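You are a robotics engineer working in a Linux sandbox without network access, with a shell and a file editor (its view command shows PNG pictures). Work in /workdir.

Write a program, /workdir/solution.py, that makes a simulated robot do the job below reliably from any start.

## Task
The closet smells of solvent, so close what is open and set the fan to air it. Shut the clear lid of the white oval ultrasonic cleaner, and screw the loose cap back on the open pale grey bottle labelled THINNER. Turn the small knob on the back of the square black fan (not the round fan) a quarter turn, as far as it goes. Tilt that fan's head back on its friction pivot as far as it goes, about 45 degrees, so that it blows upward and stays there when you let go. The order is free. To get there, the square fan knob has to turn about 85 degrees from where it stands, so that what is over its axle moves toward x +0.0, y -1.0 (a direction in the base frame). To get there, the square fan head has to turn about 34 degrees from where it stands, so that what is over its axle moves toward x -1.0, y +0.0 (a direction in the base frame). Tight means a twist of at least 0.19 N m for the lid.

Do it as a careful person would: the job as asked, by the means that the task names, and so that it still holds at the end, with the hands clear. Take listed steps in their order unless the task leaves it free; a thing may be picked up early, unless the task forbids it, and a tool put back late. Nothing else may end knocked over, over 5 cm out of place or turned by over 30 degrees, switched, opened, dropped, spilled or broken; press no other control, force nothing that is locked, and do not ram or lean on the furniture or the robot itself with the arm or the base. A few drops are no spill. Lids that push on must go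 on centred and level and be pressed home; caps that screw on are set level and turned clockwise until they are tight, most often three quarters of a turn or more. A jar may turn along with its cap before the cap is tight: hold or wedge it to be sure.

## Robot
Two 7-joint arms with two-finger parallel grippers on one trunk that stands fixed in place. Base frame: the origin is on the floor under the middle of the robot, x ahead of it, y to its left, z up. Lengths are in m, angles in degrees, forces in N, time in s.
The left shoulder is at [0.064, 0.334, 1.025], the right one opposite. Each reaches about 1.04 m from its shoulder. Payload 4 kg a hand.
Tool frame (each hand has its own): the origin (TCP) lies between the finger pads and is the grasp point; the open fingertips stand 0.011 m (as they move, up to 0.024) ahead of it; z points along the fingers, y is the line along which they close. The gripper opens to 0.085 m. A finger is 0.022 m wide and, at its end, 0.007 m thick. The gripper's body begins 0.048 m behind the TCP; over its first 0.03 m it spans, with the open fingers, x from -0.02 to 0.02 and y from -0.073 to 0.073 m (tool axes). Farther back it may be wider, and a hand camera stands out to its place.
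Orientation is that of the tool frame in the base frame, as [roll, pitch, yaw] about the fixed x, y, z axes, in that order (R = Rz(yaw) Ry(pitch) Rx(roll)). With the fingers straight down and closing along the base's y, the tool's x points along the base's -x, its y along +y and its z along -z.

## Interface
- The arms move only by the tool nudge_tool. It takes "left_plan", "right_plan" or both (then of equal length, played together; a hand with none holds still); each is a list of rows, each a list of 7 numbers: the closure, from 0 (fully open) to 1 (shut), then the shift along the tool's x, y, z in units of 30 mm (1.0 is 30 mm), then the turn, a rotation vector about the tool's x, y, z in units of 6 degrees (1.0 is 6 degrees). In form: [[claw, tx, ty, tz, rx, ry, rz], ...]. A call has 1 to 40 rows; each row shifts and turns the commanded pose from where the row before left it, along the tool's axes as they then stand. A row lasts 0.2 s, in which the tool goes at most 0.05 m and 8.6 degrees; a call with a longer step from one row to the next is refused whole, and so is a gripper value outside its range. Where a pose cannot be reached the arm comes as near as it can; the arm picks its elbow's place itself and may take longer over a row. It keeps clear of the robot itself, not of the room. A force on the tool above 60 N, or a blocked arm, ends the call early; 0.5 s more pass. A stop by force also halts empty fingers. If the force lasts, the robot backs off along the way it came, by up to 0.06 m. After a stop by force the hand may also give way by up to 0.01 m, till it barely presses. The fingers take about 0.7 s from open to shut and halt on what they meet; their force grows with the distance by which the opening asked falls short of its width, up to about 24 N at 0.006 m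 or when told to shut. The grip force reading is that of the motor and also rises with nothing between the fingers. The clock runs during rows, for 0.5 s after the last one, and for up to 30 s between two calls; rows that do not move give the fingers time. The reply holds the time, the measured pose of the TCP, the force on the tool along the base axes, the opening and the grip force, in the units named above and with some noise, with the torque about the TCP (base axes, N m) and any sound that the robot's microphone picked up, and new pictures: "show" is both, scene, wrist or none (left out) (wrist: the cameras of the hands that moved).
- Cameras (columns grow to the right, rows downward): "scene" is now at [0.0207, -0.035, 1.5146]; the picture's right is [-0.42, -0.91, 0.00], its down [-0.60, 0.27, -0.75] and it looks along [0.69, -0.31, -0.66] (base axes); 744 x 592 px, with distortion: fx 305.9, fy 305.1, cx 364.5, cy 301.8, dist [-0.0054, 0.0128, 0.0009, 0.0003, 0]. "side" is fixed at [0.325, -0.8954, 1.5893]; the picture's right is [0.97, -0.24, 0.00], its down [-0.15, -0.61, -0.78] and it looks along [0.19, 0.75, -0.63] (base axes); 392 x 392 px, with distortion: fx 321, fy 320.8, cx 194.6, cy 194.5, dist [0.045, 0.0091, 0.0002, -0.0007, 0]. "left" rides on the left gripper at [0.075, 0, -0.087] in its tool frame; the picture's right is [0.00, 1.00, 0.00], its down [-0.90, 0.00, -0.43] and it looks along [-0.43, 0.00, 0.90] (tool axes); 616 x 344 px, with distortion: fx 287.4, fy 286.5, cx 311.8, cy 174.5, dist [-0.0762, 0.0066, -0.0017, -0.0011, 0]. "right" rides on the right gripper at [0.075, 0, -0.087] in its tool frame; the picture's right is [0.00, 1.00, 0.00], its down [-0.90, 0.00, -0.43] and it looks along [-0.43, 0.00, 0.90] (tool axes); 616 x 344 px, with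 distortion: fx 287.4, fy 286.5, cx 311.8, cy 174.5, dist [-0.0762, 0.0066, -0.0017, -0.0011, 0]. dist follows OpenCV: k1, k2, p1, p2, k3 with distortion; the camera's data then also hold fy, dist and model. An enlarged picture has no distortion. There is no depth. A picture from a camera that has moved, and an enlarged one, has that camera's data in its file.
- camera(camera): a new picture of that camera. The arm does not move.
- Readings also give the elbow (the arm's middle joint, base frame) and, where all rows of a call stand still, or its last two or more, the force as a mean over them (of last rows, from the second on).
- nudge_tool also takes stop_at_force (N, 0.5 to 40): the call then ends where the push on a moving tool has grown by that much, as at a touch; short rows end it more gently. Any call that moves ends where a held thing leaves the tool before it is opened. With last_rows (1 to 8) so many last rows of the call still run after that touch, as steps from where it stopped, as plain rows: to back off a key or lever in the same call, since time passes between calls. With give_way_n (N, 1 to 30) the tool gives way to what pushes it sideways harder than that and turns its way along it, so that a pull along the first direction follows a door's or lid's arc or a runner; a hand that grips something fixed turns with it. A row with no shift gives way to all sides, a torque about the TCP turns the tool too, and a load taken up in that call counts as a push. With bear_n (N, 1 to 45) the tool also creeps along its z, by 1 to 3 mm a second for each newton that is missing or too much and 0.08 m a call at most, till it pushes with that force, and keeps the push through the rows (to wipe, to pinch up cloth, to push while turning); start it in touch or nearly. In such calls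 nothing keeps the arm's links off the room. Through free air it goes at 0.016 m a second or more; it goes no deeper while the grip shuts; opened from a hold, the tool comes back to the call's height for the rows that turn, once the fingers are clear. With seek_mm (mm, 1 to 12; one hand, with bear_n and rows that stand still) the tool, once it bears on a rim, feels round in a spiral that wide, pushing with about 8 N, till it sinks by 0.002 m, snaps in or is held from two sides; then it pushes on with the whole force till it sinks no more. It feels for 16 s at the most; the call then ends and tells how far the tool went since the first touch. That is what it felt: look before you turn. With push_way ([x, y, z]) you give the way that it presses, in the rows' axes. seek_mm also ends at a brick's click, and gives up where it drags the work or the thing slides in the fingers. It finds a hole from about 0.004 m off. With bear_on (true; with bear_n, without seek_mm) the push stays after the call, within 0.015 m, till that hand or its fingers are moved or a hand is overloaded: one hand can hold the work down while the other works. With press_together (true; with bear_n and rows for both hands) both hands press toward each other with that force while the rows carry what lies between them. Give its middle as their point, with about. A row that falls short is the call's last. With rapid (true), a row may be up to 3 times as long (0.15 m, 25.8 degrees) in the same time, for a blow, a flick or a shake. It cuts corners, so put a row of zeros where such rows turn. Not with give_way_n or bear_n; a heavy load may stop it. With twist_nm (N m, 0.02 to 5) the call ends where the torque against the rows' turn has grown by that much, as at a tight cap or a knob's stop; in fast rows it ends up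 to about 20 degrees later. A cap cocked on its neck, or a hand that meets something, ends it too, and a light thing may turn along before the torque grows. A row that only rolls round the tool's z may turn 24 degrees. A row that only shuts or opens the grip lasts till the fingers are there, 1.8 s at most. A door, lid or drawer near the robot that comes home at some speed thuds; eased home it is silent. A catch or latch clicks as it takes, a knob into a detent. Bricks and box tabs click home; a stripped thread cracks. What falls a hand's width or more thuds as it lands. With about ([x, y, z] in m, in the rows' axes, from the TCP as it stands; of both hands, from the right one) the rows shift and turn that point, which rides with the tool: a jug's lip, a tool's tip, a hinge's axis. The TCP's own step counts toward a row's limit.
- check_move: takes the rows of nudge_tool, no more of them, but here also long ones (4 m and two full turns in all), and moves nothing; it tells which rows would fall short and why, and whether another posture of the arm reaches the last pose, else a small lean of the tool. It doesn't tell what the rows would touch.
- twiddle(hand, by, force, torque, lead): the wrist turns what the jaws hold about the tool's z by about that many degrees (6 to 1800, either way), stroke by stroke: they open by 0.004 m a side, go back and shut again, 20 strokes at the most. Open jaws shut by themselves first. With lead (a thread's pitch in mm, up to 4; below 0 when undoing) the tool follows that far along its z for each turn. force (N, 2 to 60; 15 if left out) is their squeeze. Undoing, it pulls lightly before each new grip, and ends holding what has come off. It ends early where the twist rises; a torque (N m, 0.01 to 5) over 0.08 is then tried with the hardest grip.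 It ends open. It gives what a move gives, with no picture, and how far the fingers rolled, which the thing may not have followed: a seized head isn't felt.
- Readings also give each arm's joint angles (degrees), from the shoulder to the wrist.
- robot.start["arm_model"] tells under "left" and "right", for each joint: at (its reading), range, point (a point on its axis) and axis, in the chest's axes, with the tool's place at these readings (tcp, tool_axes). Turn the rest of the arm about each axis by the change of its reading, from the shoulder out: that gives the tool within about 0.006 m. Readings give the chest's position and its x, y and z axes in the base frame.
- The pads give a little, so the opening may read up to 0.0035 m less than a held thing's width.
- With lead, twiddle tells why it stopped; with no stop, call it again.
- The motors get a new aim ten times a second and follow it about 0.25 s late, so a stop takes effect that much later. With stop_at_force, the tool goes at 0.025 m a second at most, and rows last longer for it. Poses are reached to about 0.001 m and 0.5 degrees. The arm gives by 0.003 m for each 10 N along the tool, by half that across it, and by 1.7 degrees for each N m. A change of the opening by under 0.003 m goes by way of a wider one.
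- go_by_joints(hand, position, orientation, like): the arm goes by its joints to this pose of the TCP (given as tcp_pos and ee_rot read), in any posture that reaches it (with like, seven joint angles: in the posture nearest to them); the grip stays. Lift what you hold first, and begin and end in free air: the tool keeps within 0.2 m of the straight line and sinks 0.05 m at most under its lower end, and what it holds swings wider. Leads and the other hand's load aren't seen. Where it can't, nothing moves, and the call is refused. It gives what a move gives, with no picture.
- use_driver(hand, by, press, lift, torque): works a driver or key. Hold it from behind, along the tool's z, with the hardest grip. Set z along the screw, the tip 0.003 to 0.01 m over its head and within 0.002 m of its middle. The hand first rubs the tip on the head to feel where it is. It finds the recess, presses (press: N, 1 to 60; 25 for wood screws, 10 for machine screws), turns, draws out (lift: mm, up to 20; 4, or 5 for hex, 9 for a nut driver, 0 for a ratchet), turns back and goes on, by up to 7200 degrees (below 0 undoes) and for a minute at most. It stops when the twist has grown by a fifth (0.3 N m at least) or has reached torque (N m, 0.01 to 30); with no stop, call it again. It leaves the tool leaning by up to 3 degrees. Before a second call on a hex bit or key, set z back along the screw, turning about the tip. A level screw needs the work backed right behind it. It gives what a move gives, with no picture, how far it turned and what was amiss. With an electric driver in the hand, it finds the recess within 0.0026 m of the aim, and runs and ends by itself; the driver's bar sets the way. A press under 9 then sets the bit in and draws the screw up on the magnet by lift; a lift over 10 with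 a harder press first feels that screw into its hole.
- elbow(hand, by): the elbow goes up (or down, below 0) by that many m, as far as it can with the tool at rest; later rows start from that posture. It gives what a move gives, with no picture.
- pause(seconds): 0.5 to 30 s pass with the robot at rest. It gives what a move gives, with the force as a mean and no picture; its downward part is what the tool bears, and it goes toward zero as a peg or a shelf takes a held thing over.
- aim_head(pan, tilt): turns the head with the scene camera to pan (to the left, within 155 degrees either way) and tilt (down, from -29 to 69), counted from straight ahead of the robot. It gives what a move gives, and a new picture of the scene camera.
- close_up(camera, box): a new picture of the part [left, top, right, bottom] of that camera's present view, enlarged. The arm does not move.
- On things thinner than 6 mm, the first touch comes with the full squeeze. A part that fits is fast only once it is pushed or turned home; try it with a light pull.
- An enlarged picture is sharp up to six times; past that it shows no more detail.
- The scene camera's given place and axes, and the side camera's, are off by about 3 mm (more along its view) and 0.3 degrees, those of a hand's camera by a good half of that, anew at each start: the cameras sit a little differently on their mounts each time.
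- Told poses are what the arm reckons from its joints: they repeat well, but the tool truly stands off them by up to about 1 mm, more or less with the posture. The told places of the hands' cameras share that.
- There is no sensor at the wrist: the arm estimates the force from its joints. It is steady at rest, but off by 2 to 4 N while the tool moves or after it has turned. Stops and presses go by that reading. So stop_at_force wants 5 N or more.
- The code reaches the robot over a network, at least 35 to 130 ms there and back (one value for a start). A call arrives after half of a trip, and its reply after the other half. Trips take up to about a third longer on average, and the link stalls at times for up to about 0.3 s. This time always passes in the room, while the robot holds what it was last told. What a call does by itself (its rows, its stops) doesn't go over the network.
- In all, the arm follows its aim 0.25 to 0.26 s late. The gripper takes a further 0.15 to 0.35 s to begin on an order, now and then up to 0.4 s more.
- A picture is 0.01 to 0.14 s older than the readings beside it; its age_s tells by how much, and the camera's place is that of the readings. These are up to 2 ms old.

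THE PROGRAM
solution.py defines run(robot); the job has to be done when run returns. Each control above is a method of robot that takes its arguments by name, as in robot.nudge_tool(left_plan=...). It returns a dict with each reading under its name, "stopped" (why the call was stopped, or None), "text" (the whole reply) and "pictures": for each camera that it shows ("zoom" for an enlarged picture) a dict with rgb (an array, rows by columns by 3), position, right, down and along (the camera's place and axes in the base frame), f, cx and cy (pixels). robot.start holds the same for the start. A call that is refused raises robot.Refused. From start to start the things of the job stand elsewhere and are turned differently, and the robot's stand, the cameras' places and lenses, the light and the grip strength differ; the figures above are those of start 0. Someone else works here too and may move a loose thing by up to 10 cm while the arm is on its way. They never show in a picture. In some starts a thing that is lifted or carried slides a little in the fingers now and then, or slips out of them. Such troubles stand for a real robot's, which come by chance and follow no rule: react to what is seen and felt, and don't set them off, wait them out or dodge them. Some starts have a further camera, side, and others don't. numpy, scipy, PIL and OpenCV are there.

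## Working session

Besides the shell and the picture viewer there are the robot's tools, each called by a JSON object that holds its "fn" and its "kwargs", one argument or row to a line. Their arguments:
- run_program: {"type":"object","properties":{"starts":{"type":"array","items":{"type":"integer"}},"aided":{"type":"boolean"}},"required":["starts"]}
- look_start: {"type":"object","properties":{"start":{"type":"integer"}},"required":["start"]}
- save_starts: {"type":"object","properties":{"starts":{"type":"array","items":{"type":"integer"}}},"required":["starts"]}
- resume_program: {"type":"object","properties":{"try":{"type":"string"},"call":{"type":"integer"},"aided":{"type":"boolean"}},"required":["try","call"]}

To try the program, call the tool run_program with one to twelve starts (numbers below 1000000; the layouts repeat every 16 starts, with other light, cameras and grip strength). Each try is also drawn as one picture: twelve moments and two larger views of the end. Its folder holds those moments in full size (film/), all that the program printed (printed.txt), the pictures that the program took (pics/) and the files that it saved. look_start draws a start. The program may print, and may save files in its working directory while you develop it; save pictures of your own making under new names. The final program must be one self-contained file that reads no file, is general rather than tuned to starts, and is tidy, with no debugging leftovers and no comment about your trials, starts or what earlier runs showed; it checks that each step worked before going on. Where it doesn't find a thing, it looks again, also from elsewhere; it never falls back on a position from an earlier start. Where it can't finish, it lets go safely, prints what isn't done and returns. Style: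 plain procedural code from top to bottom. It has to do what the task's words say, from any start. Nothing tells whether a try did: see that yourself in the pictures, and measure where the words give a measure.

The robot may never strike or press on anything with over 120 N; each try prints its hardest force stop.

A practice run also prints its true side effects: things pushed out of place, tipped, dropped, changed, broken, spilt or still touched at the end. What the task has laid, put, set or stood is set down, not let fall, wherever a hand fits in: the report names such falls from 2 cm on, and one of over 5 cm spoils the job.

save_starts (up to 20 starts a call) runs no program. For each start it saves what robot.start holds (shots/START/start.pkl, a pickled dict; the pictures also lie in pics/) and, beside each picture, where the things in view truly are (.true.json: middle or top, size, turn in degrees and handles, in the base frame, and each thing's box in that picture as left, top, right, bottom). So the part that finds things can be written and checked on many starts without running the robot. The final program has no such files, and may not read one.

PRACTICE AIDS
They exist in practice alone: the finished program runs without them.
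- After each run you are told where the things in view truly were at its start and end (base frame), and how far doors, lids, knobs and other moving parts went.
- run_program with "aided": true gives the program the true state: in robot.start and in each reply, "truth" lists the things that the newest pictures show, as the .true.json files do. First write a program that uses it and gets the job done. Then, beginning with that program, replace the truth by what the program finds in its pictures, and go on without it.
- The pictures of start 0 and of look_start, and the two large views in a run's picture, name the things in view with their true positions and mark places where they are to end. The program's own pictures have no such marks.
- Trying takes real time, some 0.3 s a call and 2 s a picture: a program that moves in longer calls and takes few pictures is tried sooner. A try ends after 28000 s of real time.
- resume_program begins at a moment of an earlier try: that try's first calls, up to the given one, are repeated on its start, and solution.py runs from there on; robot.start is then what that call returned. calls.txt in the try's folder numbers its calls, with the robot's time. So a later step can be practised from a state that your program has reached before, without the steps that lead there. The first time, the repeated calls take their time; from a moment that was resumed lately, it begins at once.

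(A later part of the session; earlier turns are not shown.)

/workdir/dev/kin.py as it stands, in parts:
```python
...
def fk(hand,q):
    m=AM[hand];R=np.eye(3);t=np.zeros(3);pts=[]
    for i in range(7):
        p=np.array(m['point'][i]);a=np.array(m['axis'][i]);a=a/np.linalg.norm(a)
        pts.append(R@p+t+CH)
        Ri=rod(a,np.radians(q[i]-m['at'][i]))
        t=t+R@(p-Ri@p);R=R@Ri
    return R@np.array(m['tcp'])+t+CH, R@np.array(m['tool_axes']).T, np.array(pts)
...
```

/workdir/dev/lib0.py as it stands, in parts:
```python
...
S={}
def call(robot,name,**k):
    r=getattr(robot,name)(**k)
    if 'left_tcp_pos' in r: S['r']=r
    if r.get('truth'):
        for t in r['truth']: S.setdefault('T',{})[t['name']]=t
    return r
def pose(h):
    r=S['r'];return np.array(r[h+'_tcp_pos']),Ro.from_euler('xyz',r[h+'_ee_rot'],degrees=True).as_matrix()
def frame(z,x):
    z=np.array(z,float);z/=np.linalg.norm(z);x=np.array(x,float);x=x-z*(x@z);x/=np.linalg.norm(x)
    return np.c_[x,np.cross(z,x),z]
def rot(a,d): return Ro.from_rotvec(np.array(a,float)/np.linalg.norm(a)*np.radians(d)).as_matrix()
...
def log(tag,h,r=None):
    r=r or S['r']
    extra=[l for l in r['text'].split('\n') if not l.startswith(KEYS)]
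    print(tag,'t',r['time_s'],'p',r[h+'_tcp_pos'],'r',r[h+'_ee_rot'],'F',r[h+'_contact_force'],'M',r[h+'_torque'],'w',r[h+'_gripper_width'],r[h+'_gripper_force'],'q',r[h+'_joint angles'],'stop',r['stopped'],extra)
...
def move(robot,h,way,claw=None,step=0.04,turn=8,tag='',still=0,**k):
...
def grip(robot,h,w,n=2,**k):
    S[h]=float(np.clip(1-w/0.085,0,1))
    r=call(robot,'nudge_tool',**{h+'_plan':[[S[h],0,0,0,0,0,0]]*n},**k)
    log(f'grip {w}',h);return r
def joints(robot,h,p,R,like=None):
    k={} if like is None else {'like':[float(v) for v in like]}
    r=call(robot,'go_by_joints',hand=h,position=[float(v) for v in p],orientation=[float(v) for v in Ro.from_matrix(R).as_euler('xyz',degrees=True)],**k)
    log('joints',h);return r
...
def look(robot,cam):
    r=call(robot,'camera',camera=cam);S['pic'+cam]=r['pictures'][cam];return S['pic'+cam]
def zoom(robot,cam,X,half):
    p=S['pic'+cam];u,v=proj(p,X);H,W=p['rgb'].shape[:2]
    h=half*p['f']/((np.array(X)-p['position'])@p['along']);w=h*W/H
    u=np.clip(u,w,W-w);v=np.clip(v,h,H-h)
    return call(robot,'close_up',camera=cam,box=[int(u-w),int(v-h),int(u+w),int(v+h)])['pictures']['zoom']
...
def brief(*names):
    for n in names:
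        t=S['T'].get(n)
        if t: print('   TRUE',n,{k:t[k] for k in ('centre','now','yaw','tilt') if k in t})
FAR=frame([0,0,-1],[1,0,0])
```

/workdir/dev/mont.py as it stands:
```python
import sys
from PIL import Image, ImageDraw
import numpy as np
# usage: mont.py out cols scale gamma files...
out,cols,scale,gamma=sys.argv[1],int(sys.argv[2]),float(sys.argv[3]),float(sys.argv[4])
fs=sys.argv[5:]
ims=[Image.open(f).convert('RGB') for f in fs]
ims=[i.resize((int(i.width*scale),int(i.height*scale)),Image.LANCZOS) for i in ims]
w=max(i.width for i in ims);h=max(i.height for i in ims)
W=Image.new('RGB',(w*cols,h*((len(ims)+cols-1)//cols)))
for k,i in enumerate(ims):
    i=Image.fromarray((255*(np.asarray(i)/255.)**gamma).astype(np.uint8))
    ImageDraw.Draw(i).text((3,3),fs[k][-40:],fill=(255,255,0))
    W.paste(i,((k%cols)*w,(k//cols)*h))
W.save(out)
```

```bash
cd /workdir; P=runs/006_start0/pics; ls $P | grep png | tr '\n' ' '; python3 dev/mont.py dev/a.png 3 0.75 0.7 $(ls $P/*.png | grep -v 000_); python3 -c "
import sys;sys.path.insert(0,'dev')
from kin import *
for q in [[-102.8, -37.8, -79.1, 72.4, -39.7, 110.5, -79.7],[-108.5, -60.8, -87.7, 97.5, -61.0, 88.4, -154.2]]: print(fk('left',q)[2][3])"
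```

```text
000_left.png 000_right.png 000_scene.png 000_side.png 005_scene.png 007_zoom.png 009_zoom.png 010_left.png 013_left.png 016_left.png 017_zoom.png 018_zoom.png [0.10812012 0.07119627 1.35322649]
[ 0.16680797 -0.02506396  1.22428273]
```

View /workdir/dev/a.png

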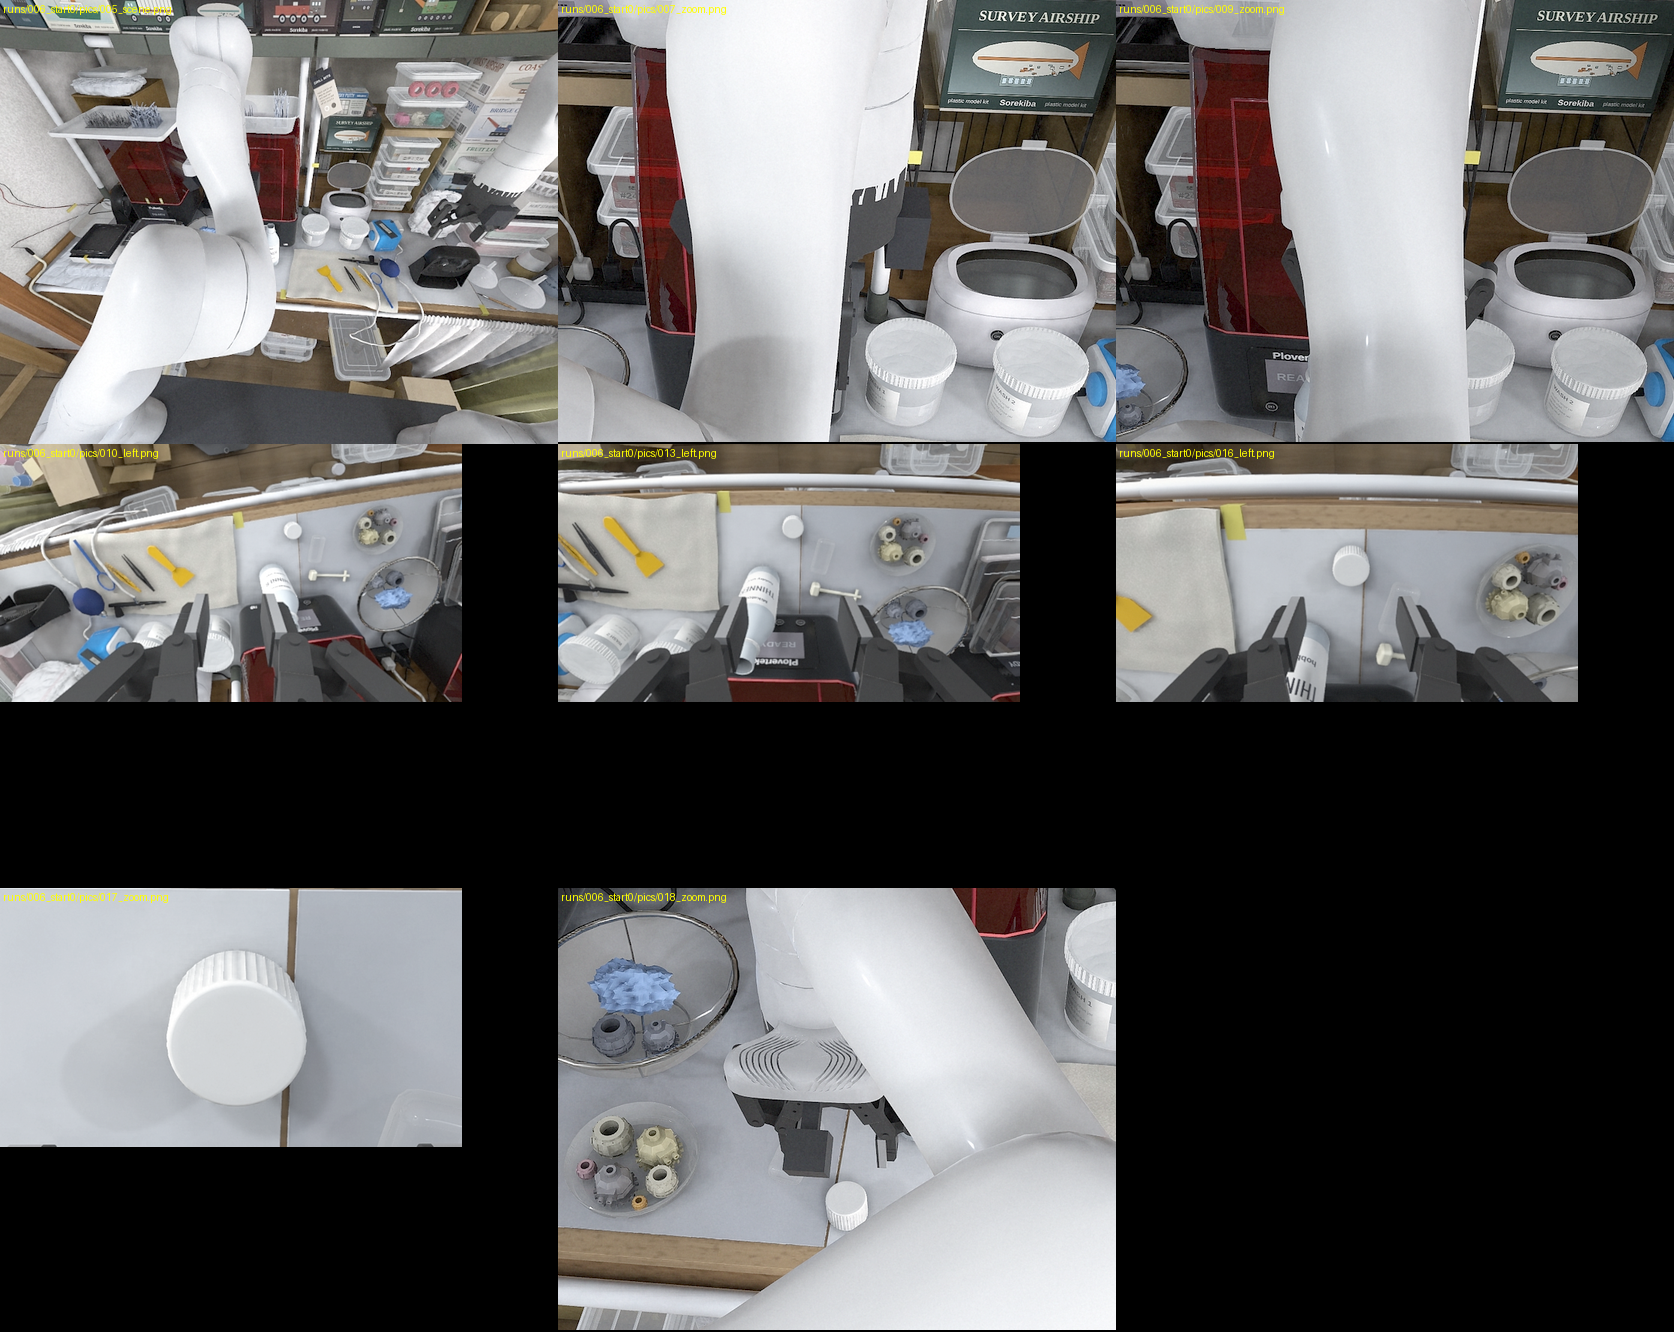

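```bash
cd /workdir; cat >> dev/lib0.py <<'E'
from scipy.optimize import least_squares
def fk(hand,q):
    m=S['model'][hand];R=np.eye(3);t=np.zeros(3);pts=[];CH=np.array(S['r']['chest position'])
    for i in range(7):
        p=np.array(m['point'][i]);pts.append(R@p+t+CH)
        Ri=rot(m['axis'][i],q[i]-m['at'][i])
        t=t+R@(p-Ri@p);R=R@Ri
    return R@np.array(m['tcp'])+t+CH, R@np.array(m['tool_axes']).T, np.array(pts)
def posture(hand,p,R):
    best=None
    for q7 in (-120,0,120):
        def f(q):
            P,Q,_=fk(hand,q)
            return np.r_[(P-p)*100,Ro.from_matrix(Q@R.T).as_rotvec()*30,0.01*q[2]]
        lo,hi=np.array(S['model'][hand]['range']).T
        r=least_squares(f,[0,20,0,80,0,80,q7],bounds=(lo,hi))
        if best is None or r.cost<best.cost: best=r
    return best.x
def goto(robot,h,p,R):
    q=posture(h,np.array(p),R);print('like',q.round(0))
    return joints(robot,h,p,R,q)
_begin=begin
def begin(robot):
    _begin(robot);S['model']=robot.start.get('arm_model')
def down(a): return frame(-Z,[np.cos(np.radians(a)),np.sin(np.radians(a)),0])
E
cat > dev/e3.py <<'E'
def run(robot):
    begin(robot)
    goto(robot,'left',[0.42,0.0,1.15],down(270))
    goto(robot,'right',[0.42,-0.38,1.12],FAR)
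    S['picscene']=call(robot,'aim_head',pan=5,tilt=45)['pictures']['scene']
    zoom(robot,'scene',[0.42,0,1.25],0.13)
    grip(robot,'left',0.031)
    move(robot,'left',[([0.42,0.0,1.15],down(180))])
    zoom(robot,'scene',[0.42,0,1.25],0.13)
    c=np.array(S['T']['lid']['centre']);b=np.array(S['T']['thinner bottle']['centre'])
    R=down(195)
    move(robot,'left',[([c[0],c[1],1.05],R)],claw=0.35)
    move(robot,'left',[([c[0],c[1],0.9],R)])
    look(robot,'left');brief('lid','thinner bottle')
    c=np.array(S['T']['lid']['centre'])
    move(robot,'left',[([c[0],c[1],0.8+0.022+0.004],R)],stop_at_force=10)
    grip(robot,'left',0)
    look(robot,'left');zoom(robot,'left',c,0.03)
    move(robot,'left',[([c[0],c[1],1.05],R)],step=0.02)
    look(robot,'left');brief('lid','thinner bottle');zoom(robot,'left',pose('left')[0]-Z*0.015,0.03)
    b=np.array(S['T']['thinner bottle']['centre'])
    az,pi=np.radians([55,15])
    z=np.array([np.cos(az)*np.cos(pi),np.sin(az)*np.cos(pi),-np.sin(pi)]);H=frame(z,Z)
    B=np.array([b[0],b[1],0.88])
    goto(robot,'right',B-Y*0.11+Z*0.06-X*0.02,H)
    look(robot,'right');look(robot,'scene')
    move(robot,'right',[(B-z*0.06,H)])
    look(robot,'right');brief('lid','thinner bottle')
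    move(robot,'right',[(B-z*0.003,H)],stop_at_force=8)
    grip(robot,'right',0)
    look(robot,'right');brief('lid','thinner bottle')
    zoom(robot,'scene',B,0.15)
    b=np.array(S['T']['thinner bottle']['centre'])
    R=down(205)
    move(robot,'left',[([b[0]-0.04,b[1],1.03],R)])
    look(robot,'left');zoom(robot,'left',[b[0],b[1],0.988],0.04)
    move(robot,'left',[([b[0],b[1],1.03],R)],stop_at_force=8,step=0.004)
    look(robot,'left');zoom(robot,'left',[b[0],b[1],0.995],0.04);brief('lid','thinner bottle')
    zoom(robot,'scene',[b[0],b[1],1.05],0.15)
    zoom(robot,'side',[b[0],b[1],1.05],0.2)
E
cat dev/lib0.py dev/e3.py > solution.py
```

```text
(no output)
```

{"fn": "run_program", "kwargs": {
  "starts": [0],
  "aided": true
}}

```text
start 0: the program ran to its end; ended at 53 s after 34 calls; force stops 0; side effects: thinner is still touched; thinner/cap is still touched; picture: runs/007_start0/film.png
truly, at the start (base frame, m): ultrasonic cleaner lid middle [0.868, -0.237, 0.99], turned to 94.0 degrees (shut 0.0, open 100.0); thinner bottle middle [0.546, 0.059, 0.894], turned -95.0 degrees; square fan knob middle [0.487, -0.479, 0.936], turned to 0.0 degrees (shut 0.0, open 90.0); square fan head middle [0.522, -0.52, 0.895], turned to 8.0 degrees (shut -30.0, open 45.0); support raft middle [0.69, 0.04, 1.294], turned -90.0 degrees; tapered printer hood middle [0.706, 0.082, 1.104], turned -91.0 degrees; support raft middle [0.67, 0.125, 1.279], turned -90.0 degrees; parts tray middle [0.7, 0.094, 1.277], turned -91.0 degrees; wash jar lid middle [0.672, -0.103, 0.887], turned -90.0 degrees; tapered printer clean button middle [0.601, 0.053, 0.849], slid to -0.0 (shut 0.0, open 0.002); plastic scraper middle [0.48, -0.159, 0.808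], turned -148.0 degrees; drill bit card middle [0.805, -0.09, 1.304], turned -90.0 degrees; lid middle [0.45, 0.11, 0.811], turned -90.0 degrees; tapered printer power button middle [0.603, 0.123, 0.849], slid to -0.0 (shut 0.0, open 0.002); tapered printer middle [0.706, 0.082, 1.015], turned -91.0 degrees; wash jar middle [0.672, -0.103, 0.846], turned -90.0 degrees
truly, at the end (base frame, m): ultrasonic cleaner lid middle [0.868, -0.237, 0.99], turned to 94.0 degrees (shut 0.0, open 100.0); thinner bottle middle [0.546, 0.059, 0.894], turned -95.0 degrees; square fan knob middle [0.487, -0.479, 0.936], turned to 0.0 degrees (shut 0.0, open 90.0); square fan head middle [0.522, -0.52, 0.895], turned to 8.0 degrees (shut -30.0, open 45.0); lid middle [0.547, 0.06, 1.016], turned -79.0 degrees; tapered printer clean button middle [0.601, 0.053, 0.849], slid to -0.0 (shut 0.0, open 0.002); tapered printer print button middle [0.602, 0.088, 0.849], slid to -0.0 (shut 0.0, open 0.002); tapered printer power button middle [0.603, 0.123, 0.849], slid to -0.0 (shut 0.0, open 0.002); nozzle case middle [0.5, 0.158, 0.808], turned -102.0 degrees; printed paddle middle [0.568, 0.187, 0.808], turned -102.0 degrees; tapered printer middle [0.706, 0.082, 1.015], turned -91.0 degrees; tapered printer hood middle [0.706, 0.082, 1.104], turned -91.0 degrees; wash jar lid middle [0.672, -0.103, 0.887], turned -90.0 degrees; wash jar middle [0.672, -0.103, 0.846], turned -90.0 degrees; printed collar middle [0.46, 0.257, 0.812], turned 60.0 degrees; printed turret middle [0.489, 0.268, 0.818], turned -40.0 degrees
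truly, parts that move: ultrasonic cleaner lid turns from 0 (shut) to 100 (open) degrees: 94 at the start, 94 to 94 on the way, 94 at the end; square fan knob turns from 0 (shut) to 90 (open) degrees: 0 at the start, 0 to 0 on the way, 0 at the end; square fan head turns from -30 (shut) to 45 (open) degrees: 8 at the start, 8 to 8 on the way, 8 at the end; tapered printer clean button slides from 0 (shut) to 2 (open) mm: -0 at the start, -0 to -0 on the way, -0 at the end; tapered printer power button slides from 0 (shut) to 2 (open) mm: -0 at the start, -0 to -0 on the way, -0 at the end; yellow tweezers leg turns from 0 (shut) to 2 (open) degrees: -0 at the start, -0 to -0 on the way, -0 at the end; tapered printer print button slides from 0 (shut) to 2 (open) mm: -0 at the start, -0 to -0 on the way, -0 at the end; black tweezers leg turns from 0 (shut) to 2 (open) degrees: -0 at the start, -0 to -0 on the way, -0 at the end
5, -1.4] M [0.03, -0.12, -0.23] w 0.0548 0.1 q [20.7, 28.4, -12.2, 98.8, 7.3, 53.3, 129.4] stop None []
   TRUE lid {'centre': [0.45, 0.11, 0.811], 'yaw': -90.0, 'tilt': 0}
   TRUE thinner bottle {'centre': [0.546, 0.059, 0.894], 'yaw': -95.0, 'tilt': 0}
move t 28.4 p [0.4496, 0.1101, 0.8255] r [-179.9, 0.2, -165.2] F [-1.1, 2.1, 1.6] M [-0.23, -0.09, 0.3] w 0.0548 0.1 q [21.6, 35.4, -11.3, 103.8, 10.0, 41.7, 126.9] stop None []
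grip 0 t 29.8 p [0.4494, 0.1099, 0.8257] r [-180.0, -0.2, -164.9] F [0.0, 2.6, 1.0] M [-0.36, 0.11, 0.18] w 0.0304 23.2 q [21.4, 35.5, -11.4, 103.4, 9.7, 42.1, 126.9] stop None []
move t 33.2 p [0.4499, 0.1096, 1.0506] r [-180.0, -0.2, -164.9] F [-0.2, 0.5, -0.3] M [-0.09, 0.2, 0.02] w 0.0304 24.1 q [19.3, 20.3, -14.4, 81.4, 4.9, 79.0, 131.1] stop None []
   TRUE lid {'centre': [0.451, 0.11, 1.035], 'yaw': -90.0, 'tilt': 0}
   TRUE thinner bottle {'centre': [0.546, 0.059, 0.894], 'yaw': -95.0, 'tilt': 0}
like [  6.  43.  -0. 135.  49. -74.  -2.]
joints t 42.4 p [0.5259, -0.0508, 0.9397] r [179.7, -74.9, 55.3] F [3.2, 6.7, 9.4] M [-1.4, 0.76, -0.36] w 0.0852 0.1 q [4.6, 42.7, -2.5, 135.2, 48.7, -72.3, -0.4] stop None []
move t 43.6 p [0.5125, 0.0119, 0.896] r [179.5, -74.9, 55.5] F [0.3, 6.7, 8.4] M [-1.27, 0.61, -0.63] w 0.0852 0.1 q [14.0, 51.5, -6.3, 134.2, 34.9, -76.4, 7.6] stop None []
   TRUE lid {'centre': [0.451, 0.11, 1.035], 'yaw': -90.0, 'tilt': 1}
   TRUE thinner bottle {'centre': [0.546, 0.059, 0.894], 'yaw': -95.0, 'tilt': 0}
move t 46.6 p [0.5439, 0.0565, 0.88] r [-178.9, -75.2, 53.9] F [1.8, -0.8, -0.9] M [0.08, 0.05, 0.27] w 0.0852 0.1 q [18.6, 54.3, -7.3, 125.4, 30.7, -71.7, 4.7] stop None []
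grip 0 t 48.7 p [0.5443, 0.0565, 0.8809] r [-179.2, -75.2, 54.2] F [1.5, -0.6, 0.0] M [-0.04, 0.1, 0.21] w 0.0556 23.7 q [18.6, 54.2, -7.3, 125.3, 30.7, -71.5, 4.7] stop None []
   TRUE lid {'centre': [0.451, 0.11, 1.035], 'yaw': -90.0, 'tilt': 1}
   TRUE thinner bottle {'centre': [0.546, 0.059, 0.894], 'yaw': -95.0, 'tilt': 0}
move t 50.0 p [0.5057, 0.0584, 1.0293] r [179.9, -0.3, -155.3] F [-0.2, 1.8, -0.6] M [-0.52, 0.01, 0.22] w 0.0304 23.5 q [25.4, 30.9, -10.2, 68.3, 5.1, 81.4, 120.3] stop None []
move t 53.0 p [0.5463, 0.0596, 1.0306] r [-179.8, 0.1, -154.8] F [-0.7, 0.0, -1.3] M [0.08, -0.09, -0.12] w 0.0304 23.7 q [24.2, 35.7, -9.8, 59.8, 5.7, 84.7, 122.1] stop None []
   TRUE lid {'centre': [0.547, 0.06, 1.016], 'yaw': -79.0, 'tilt': 0}
   TRUE thinner bottle {'centre': [0.546, 0.059, 0.894], 'yaw': -95.0, 'tilt': 0}
```

```bash
cd /workdir; P=runs/007_start0/pics; ls $P | grep png | tr '\n' ' '; python3 dev/mont.py dev/a.png 3 0.75 0.7 $(python3 -c "
import glob;from PIL import Image
print(*[f for f in sorted(glob.glob('$P/*.png')) if '000_' not in f and Image.open(f).width!=616])"); python3 dev/mont.py dev/b.png 3 0.85 0.8 $(python3 -c "
import glob;from PIL import Image
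print(*[f for f in sorted(glob.glob('$P/*.png')) if '000_' not in f and Image.open(f).width==616])")
```

```text
000_left.png 000_right.png 000_scene.png 000_side.png 005_scene.png 006_zoom.png 010_zoom.png 013_left.png 017_left.png 018_zoom.png 020_left.png 021_zoom.png 025_right.png 026_scene.png 028_right.png 032_right.png 033_zoom.png 035_left.png 036_zoom.png 038_left.png 039_zoom.png 040_zoom.png 041_zoom.png 
```

View /workdir/dev/a.png

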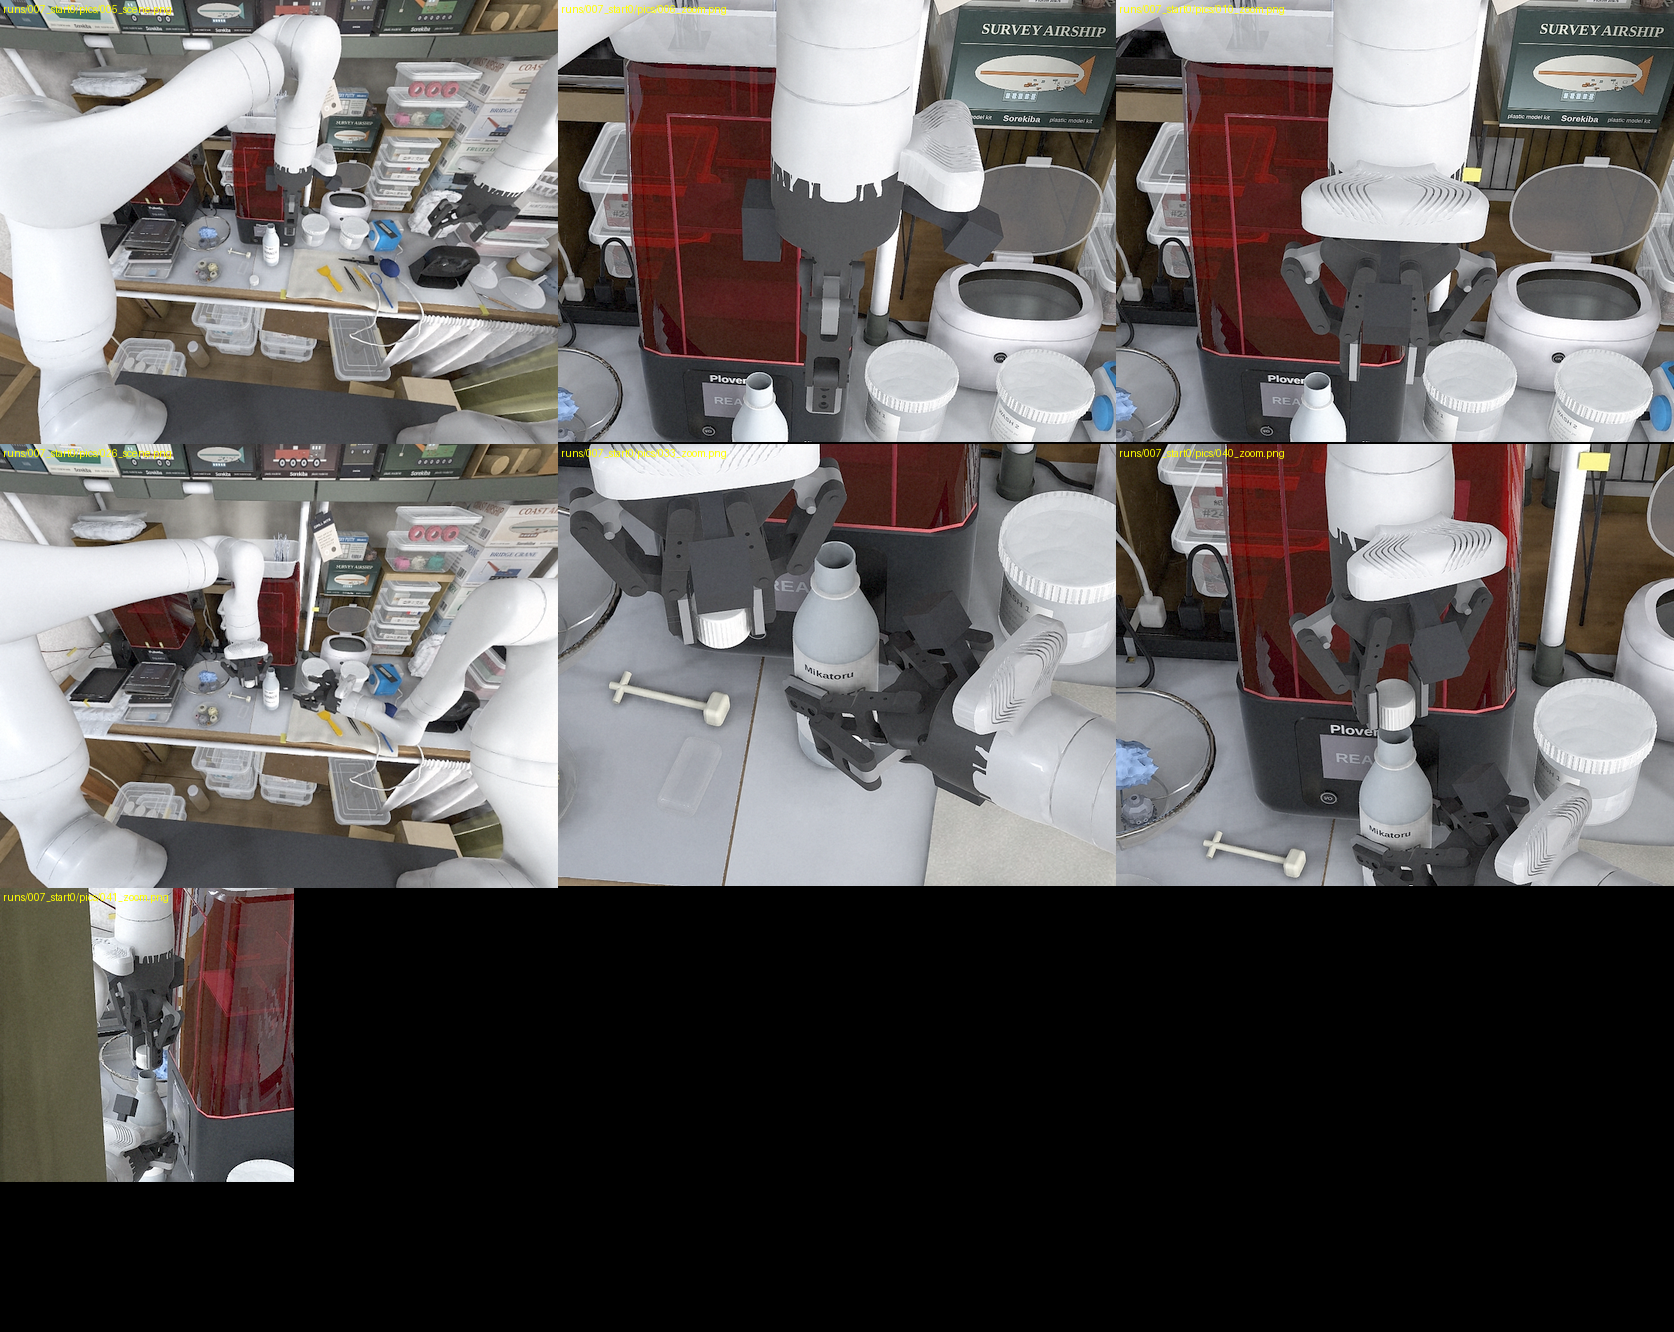

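View /workdir/dev/b.png

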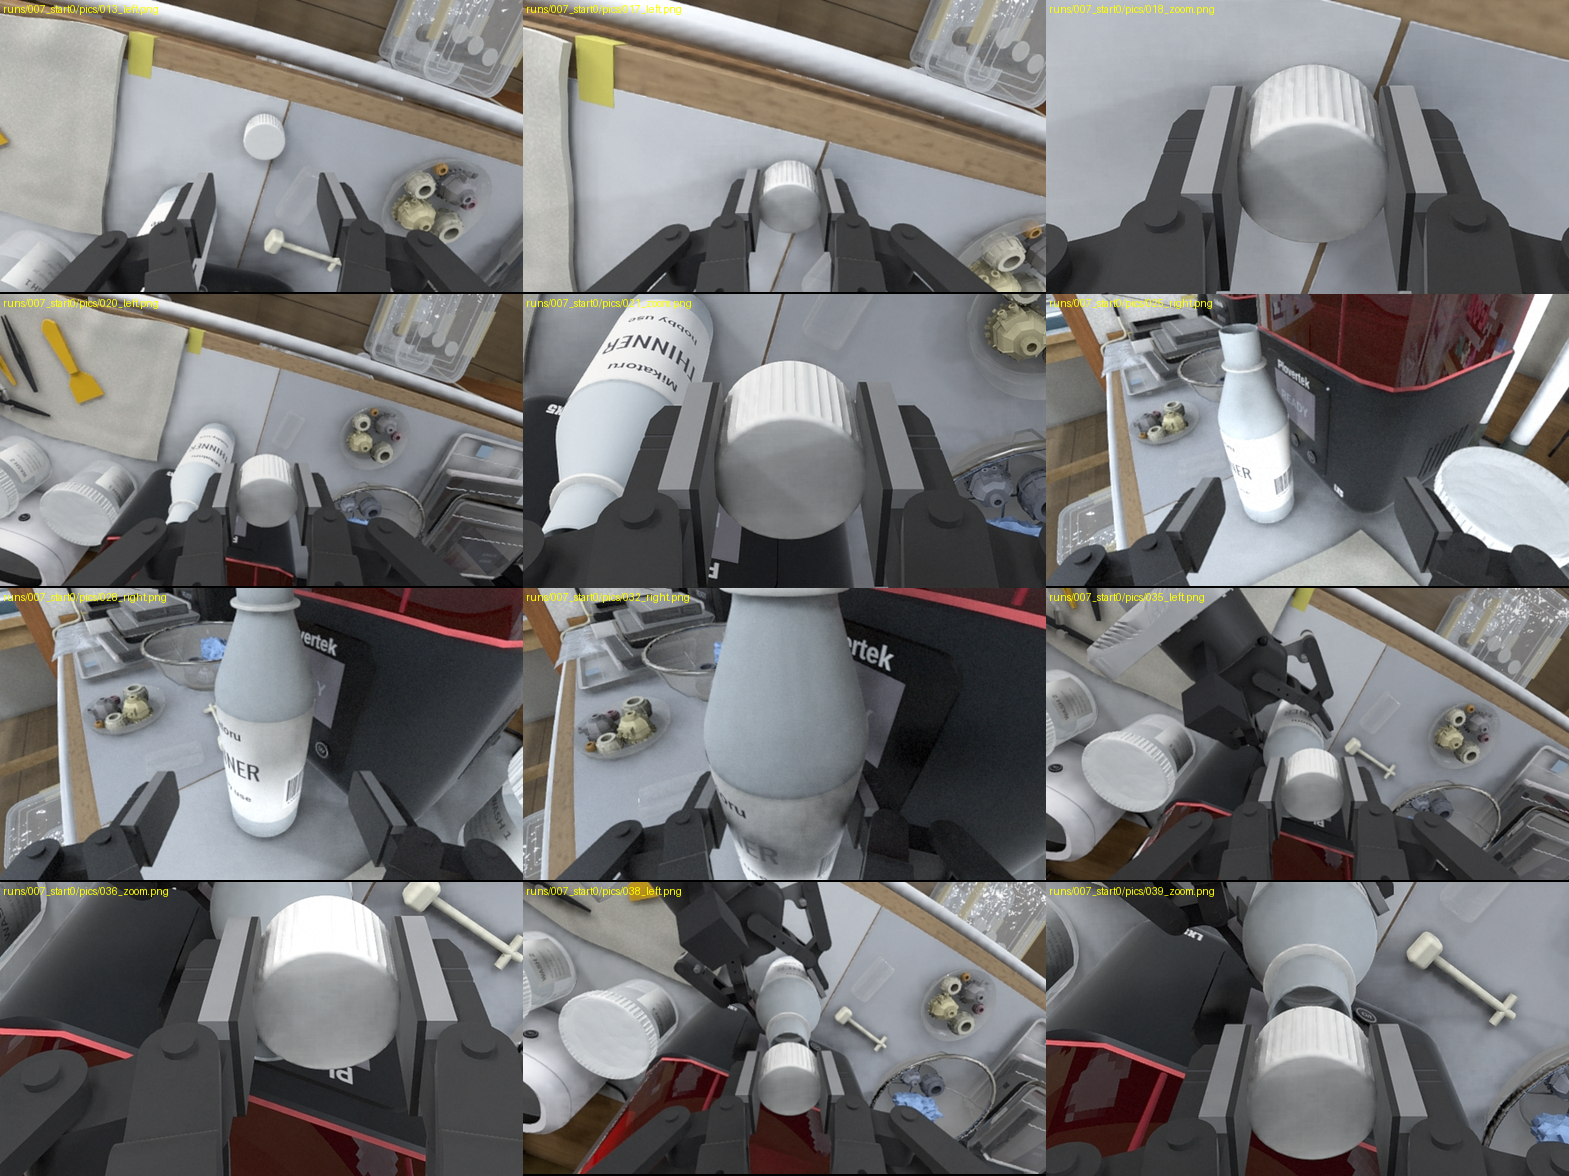

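```bash
cd /workdir; cat > dev/e4.py <<'E'
def run(robot):
    begin(robot)
    print(robot.start.keys())
    call(robot,'pause',seconds=0.5);log('start','left')
    look(robot,'left')
    def see(): 
        zoom(robot,'left',pose('left')[0]-Z*0.02,0.035);brief('lid','thinner bottle')
    b=np.array(S['T']['thinner bottle']['centre'])
    R=down(205)
    move(robot,'left',[([b[0]-0.001,b[1],1.02],R)],step=0.004,still=2)
    move(robot,'left',[([b[0]-0.001,b[1],0.985],R)],stop_at_force=6,step=0.002)
    see()
    call(robot,'pause',seconds=0.5);log('pause','left')
    for k in range(10):
        p=pose('left')[0]
        r=move(robot,'left',[(p,down(155))],turn=5,bear_n=4,twist_nm=0.3,tag=f'stroke {k}')
        if k<2 or r['stopped']: see()
        call(robot,'pause',seconds=0.5);log('pause','left')
        if r['stopped']: break
        grip(robot,'left',0.040,n=1)
        move(robot,'left',[(pose('left')[0],down(205))])
        if k<2: see()
        grip(robot,'left',0,n=1)
    grip(robot,'left',0.040,n=1)
    see()
E
cat dev/lib0.py dev/e4.py > solution.py; tail -8 runs/007_start0/calls.txt
```

```text
27 50.0 s nudge_tool
28 50.0 s camera
29 50.2 s close_up
30 53.0 s nudge_tool
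31 53.1 s camera
32 53.2 s close_up
33 53.3 s close_up
34 53.4 s close_up
```

{"fn": "resume_program", "kwargs": {
  "try": "007_start0",
  "call": 30,
  "aided": true
}}

```text
start 0: the program ran to its end; ended at 75 s after 18 calls; force stops 0; side effects: thinner is still touched; picture: runs/008_start0/film.png
truly, at the start (base frame, m): ultrasonic cleaner lid middle [0.868, -0.237, 0.99], turned to 94.0 degrees (shut 0.0, open 100.0); thinner bottle middle [0.546, 0.059, 0.894], turned -95.0 degrees; square fan knob middle [0.487, -0.479, 0.936], turned to 0.0 degrees (shut 0.0, open 90.0); square fan head middle [0.522, -0.52, 0.895], turned to 8.0 degrees (shut -30.0, open 45.0); support raft middle [0.69, 0.04, 1.294], turned -90.0 degrees; tapered printer hood middle [0.706, 0.082, 1.104], turned -91.0 degrees; support raft middle [0.67, 0.125, 1.279], turned -90.0 degrees; parts tray middle [0.7, 0.094, 1.277], turned -91.0 degrees; wash jar lid middle [0.672, -0.103, 0.887], turned -90.0 degrees; tapered printer clean button middle [0.601, 0.053, 0.849], slid to -0.0 (shut 0.0, open 0.002); plastic scraper middle [0.48, -0.159, 0.808], turned -148.0 degrees; drill bit card middle [0.805, -0.09, 1.304], turned -90.0 degrees; lid middle [0.45, 0.11, 0.811], turned -90.0 degrees; tapered printer power button middle [0.603, 0.123, 0.849], slid to -0.0 (shut 0.0, open 0.002); tapered printer middle [0.706, 0.082, 1.015], turned -91.0 degrees; wash jar middle [0.672, -0.103, 0.846], turned -90.0 degrees
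truly, at the end (base frame, m): ultrasonic cleaner lid middle [0.868, -0.237, 0.99], turned to 94.0 degrees (shut 0.0, open 100.0); thinner bottle middle [0.547, 0.059, 0.894], turned -96.0 degrees; square fan knob middle [0.487, -0.479, 0.936], turned to 0.0 degrees (shut 0.0, open 90.0); square fan head middle [0.522, -0.52, 0.895], turned to 8.0 degrees (shut -30.0, open 45.0); lid middle [0.547, 0.059, 0.983], turned -82.0 degrees; tapered printer power button middle [0.603, 0.123, 0.849], slid to -0.0 (shut 0.0, open 0.002); nozzle case middle [0.5, 0.158, 0.808], turned -102.0 degrees; printed paddle middle [0.568, 0.187, 0.808], turned -102.0 degrees; tapered printer middle [0.706, 0.082, 1.015], turned -91.0 degrees; wash jar lid middle [0.672, -0.103, 0.887], turned -90.0 degrees; wash jar middle [0.672, -0.103, 0.846], turned -90.0 degrees; tapered printer hood middle [0.706, 0.082, 1.104], turned -91.0 degrees; printed collar middle [0.46, 0.257, 0.812], turned 60.0 degrees; printed turret middle [0.489, 0.268, 0.818], turned -40.0 degrees; plastic scraper middle [0.48, -0.159, 0.808], turned -148.0 degrees; printed collar middle [0.441, 0.27, 0.808], turned 160.0 degrees
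truly, parts that move: ultrasonic cleaner lid turns from 0 (shut) to 100 (open) degrees: 94 at the start, 94 to 94 on the way, 94 at the end; square fan knob turns from 0 (shut) to 90 (open) degrees: 0 at the start, 0 to 0 on the way, 0 at the end; square fan head turns from -30 (shut) to 45 (open) degrees: 8 at the start, 8 to 8 on the way, 8 at the end; tapered printer clean button slides from 0 (shut) to 2 (open) mm: -0 at the start, -0 to -0 on the way, -0 at the end; tapered printer power button slides from 0 (shut) to 2 (open) mm: -0 at the start, -0 to -0 on the way, -0 at the end; yellow tweezers leg turns from 0 (shut) to 2 (open) degrees: -0 at the start, -0 to -0 on the way, -0 at the end; black tweezers leg turns from 0 (shut) to 2 (open) degrees: -0 at the start, -0 to -0 on the way, -0 at the end; airbrush trigger slides from 0 (shut) to 3 (open) mm: -0 at the start, -0 to -0 on the way, -0 at the end
77.9, 121.9] stop None []
   TRUE lid {'centre': [0.544, 0.061, 0.993], 'yaw': -80.0, 'tilt': 19}
   TRUE thinner bottle {'centre': [0.546, 0.059, 0.894], 'yaw': -95.0, 'tilt': 0}
pause t 61.2 p [0.5449, 0.059, 0.9858] r [179.9, -0.2, -155.2] F [0.3, 0.0, -0.6] M [-0.02, 0.11, 0.05] w 0.0848 0.0 q [23.8, 37.0, -10.2, 65.8, 6.1, 77.9, 121.9] stop None []
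stroke 0 t 64.2 p [0.5442, 0.0591, 0.9643] r [-179.7, 0.1, 154.7] F [0.1, 0.8, 0.1] M [0.23, 0.28, 0.07] w 0.0848 0.0 q [17.2, 39.0, -22.9, 68.7, 14.4, 74.9, 166.1] stop None []
   TRUE lid {'centre': [0.544, 0.061, 0.993], 'yaw': -80.0, 'tilt': 19}
   TRUE thinner bottle {'centre': [0.546, 0.059, 0.894], 'yaw': -95.0, 'tilt': 0}
pause t 65.5 p [0.5443, 0.0594, 0.964] r [-179.7, 0.1, 154.8] F [0.3, 0.2, 0.4] M [0.31, 0.29, 0.11] w 0.0848 0.0 q [17.1, 39.0, -22.9, 68.8, 14.4, 74.8, 166.1] stop None []
grip 0.04 t 67.1 p [0.5444, 0.0599, 0.9646] r [-179.8, 0.1, 154.9] F [3.4, 3.1, 0.4] M [0.16, 0.49, 0.13] w 0.04 1.0 q [17.2, 38.9, -22.8, 68.7, 14.5, 74.9, 166.0] stop None []
move t 69.1 p [0.5447, 0.0586, 0.9648] r [-179.6, 0.0, -154.8] F [-0.3, 0.1, -1.0] M [-0.27, 0.14, 0.05] w 0.0404 0.8 q [22.8, 37.5, -11.8, 69.0, 7.3, 73.8, 120.6] stop None []
   TRUE lid {'centre': [0.547, 0.06, 0.984], 'yaw': -81.0, 'tilt': 0}
   TRUE thinner bottle {'centre': [0.547, 0.059, 0.894], 'yaw': -95.0, 'tilt': 0}
grip 0 t 70.4 p [0.5448, 0.0587, 0.9648] r [-179.9, 0.1, -155.0] F [1.4, -2.3, 0.4] M [-0.11, 0.2, 0.01] w 0.0404 24.1 q [22.9, 37.6, -11.8, 68.9, 7.5, 74.1, 120.6] stop None []
stroke 1 t 72.5 p [0.5454, 0.0595, 0.9691] r [-179.9, 0.3, -172.3] F [0.9, -2.2, 2.9] M [0.26, 0.22, -0.15] w 0.0368 23.6 q [20.5, 37.9, -16.4, 68.4, 10.5, 74.8, 136.0] stop stopped in row 6 (left hand): the torque grew by the amount asked; the commanded pose is now the measured one []
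   TRUE lid {'centre': [0.547, 0.059, 0.984], 'yaw': -82.0, 'tilt': 0}
   TRUE thinner bottle {'centre': [0.547, 0.059, 0.894], 'yaw': -96.0, 'tilt': 0}
pause t 73.7 p [0.5453, 0.0595, 0.9691] r [-179.9, 0.3, -172.3] F [0.8, -2.8, 2.4] M [0.32, 0.23, -0.09] w 0.0368 23.4 q [20.5, 37.8, -16.4, 68.4, 10.5, 74.8, 136.0] stop None []
grip 0.04 t 75.0 p [0.5455, 0.0597, 0.968] r [-179.9, 0.3, -172.3] F [2.0, -0.6, -1.9] M [0.25, 0.36, -0.04] w 0.0404 0.0 q [20.5, 37.9, -16.4, 68.5, 10.5, 74.6, 136.0] stop None []
   TRUE lid {'centre': [0.547, 0.059, 0.983], 'yaw': -82.0, 'tilt': 0}
   TRUE thinner bottle {'centre': [0.547, 0.059, 0.894], 'yaw': -96.0, 'tilt': 0}
```

```bash
cd /workdir; cat > dev/e4.py <<'E'
def run(robot):
    begin(robot);S['left']=1;S['right']=1
    print(robot.start.keys())
    look(robot,'left')
    def see(): 
        zoom(robot,'left',pose('left')[0]-Z*0.02,0.035);brief('lid','thinner bottle')
    b=np.array(S['T']['thinner bottle']['centre'])
    R=down(205)
    for dx,dy in [(-0.004,0),(0,0.002),(0.002,0),(0,0)]:
        p=np.array([b[0]-0.001+dx,b[1]+dy,1.018])
        move(robot,'left',[(p,R)],step=0.004,still=2)
        move(robot,'left',[(p-Z*0.03,R)],stop_at_force=6,step=0.002,tag=f'offset {dx} {dy}')
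        see()
        if dx or dy: move(robot,'left',[(p,R)],stop_at_force=8,step=0.004)
    call(robot,'pause',seconds=0.5);log('pause','left')
    for k in range(14):
        p=pose('left')[0]
        r=move(robot,'left',[(p,down(155))],turn=5,bear_n=4,twist_nm=0.3,tag=f'stroke {k}')
        if k<2 or r['stopped']: see()
        if r['stopped']: break
        grip(robot,'left',0.040,n=1)
        move(robot,'left',[(pose('left')[0],down(205))])
        if k<2: see()
        grip(robot,'left',0,n=1)
    call(robot,'pause',seconds=0.5);log('pause','left');log('pause','right')
    grip(robot,'left',0.040,n=1)
    call(robot,'pause',seconds=0.5);log('pause','left');log('pause','right')
    see()
E
cat dev/lib0.py dev/e4.py > solution.py
```

```text
(no output)
```

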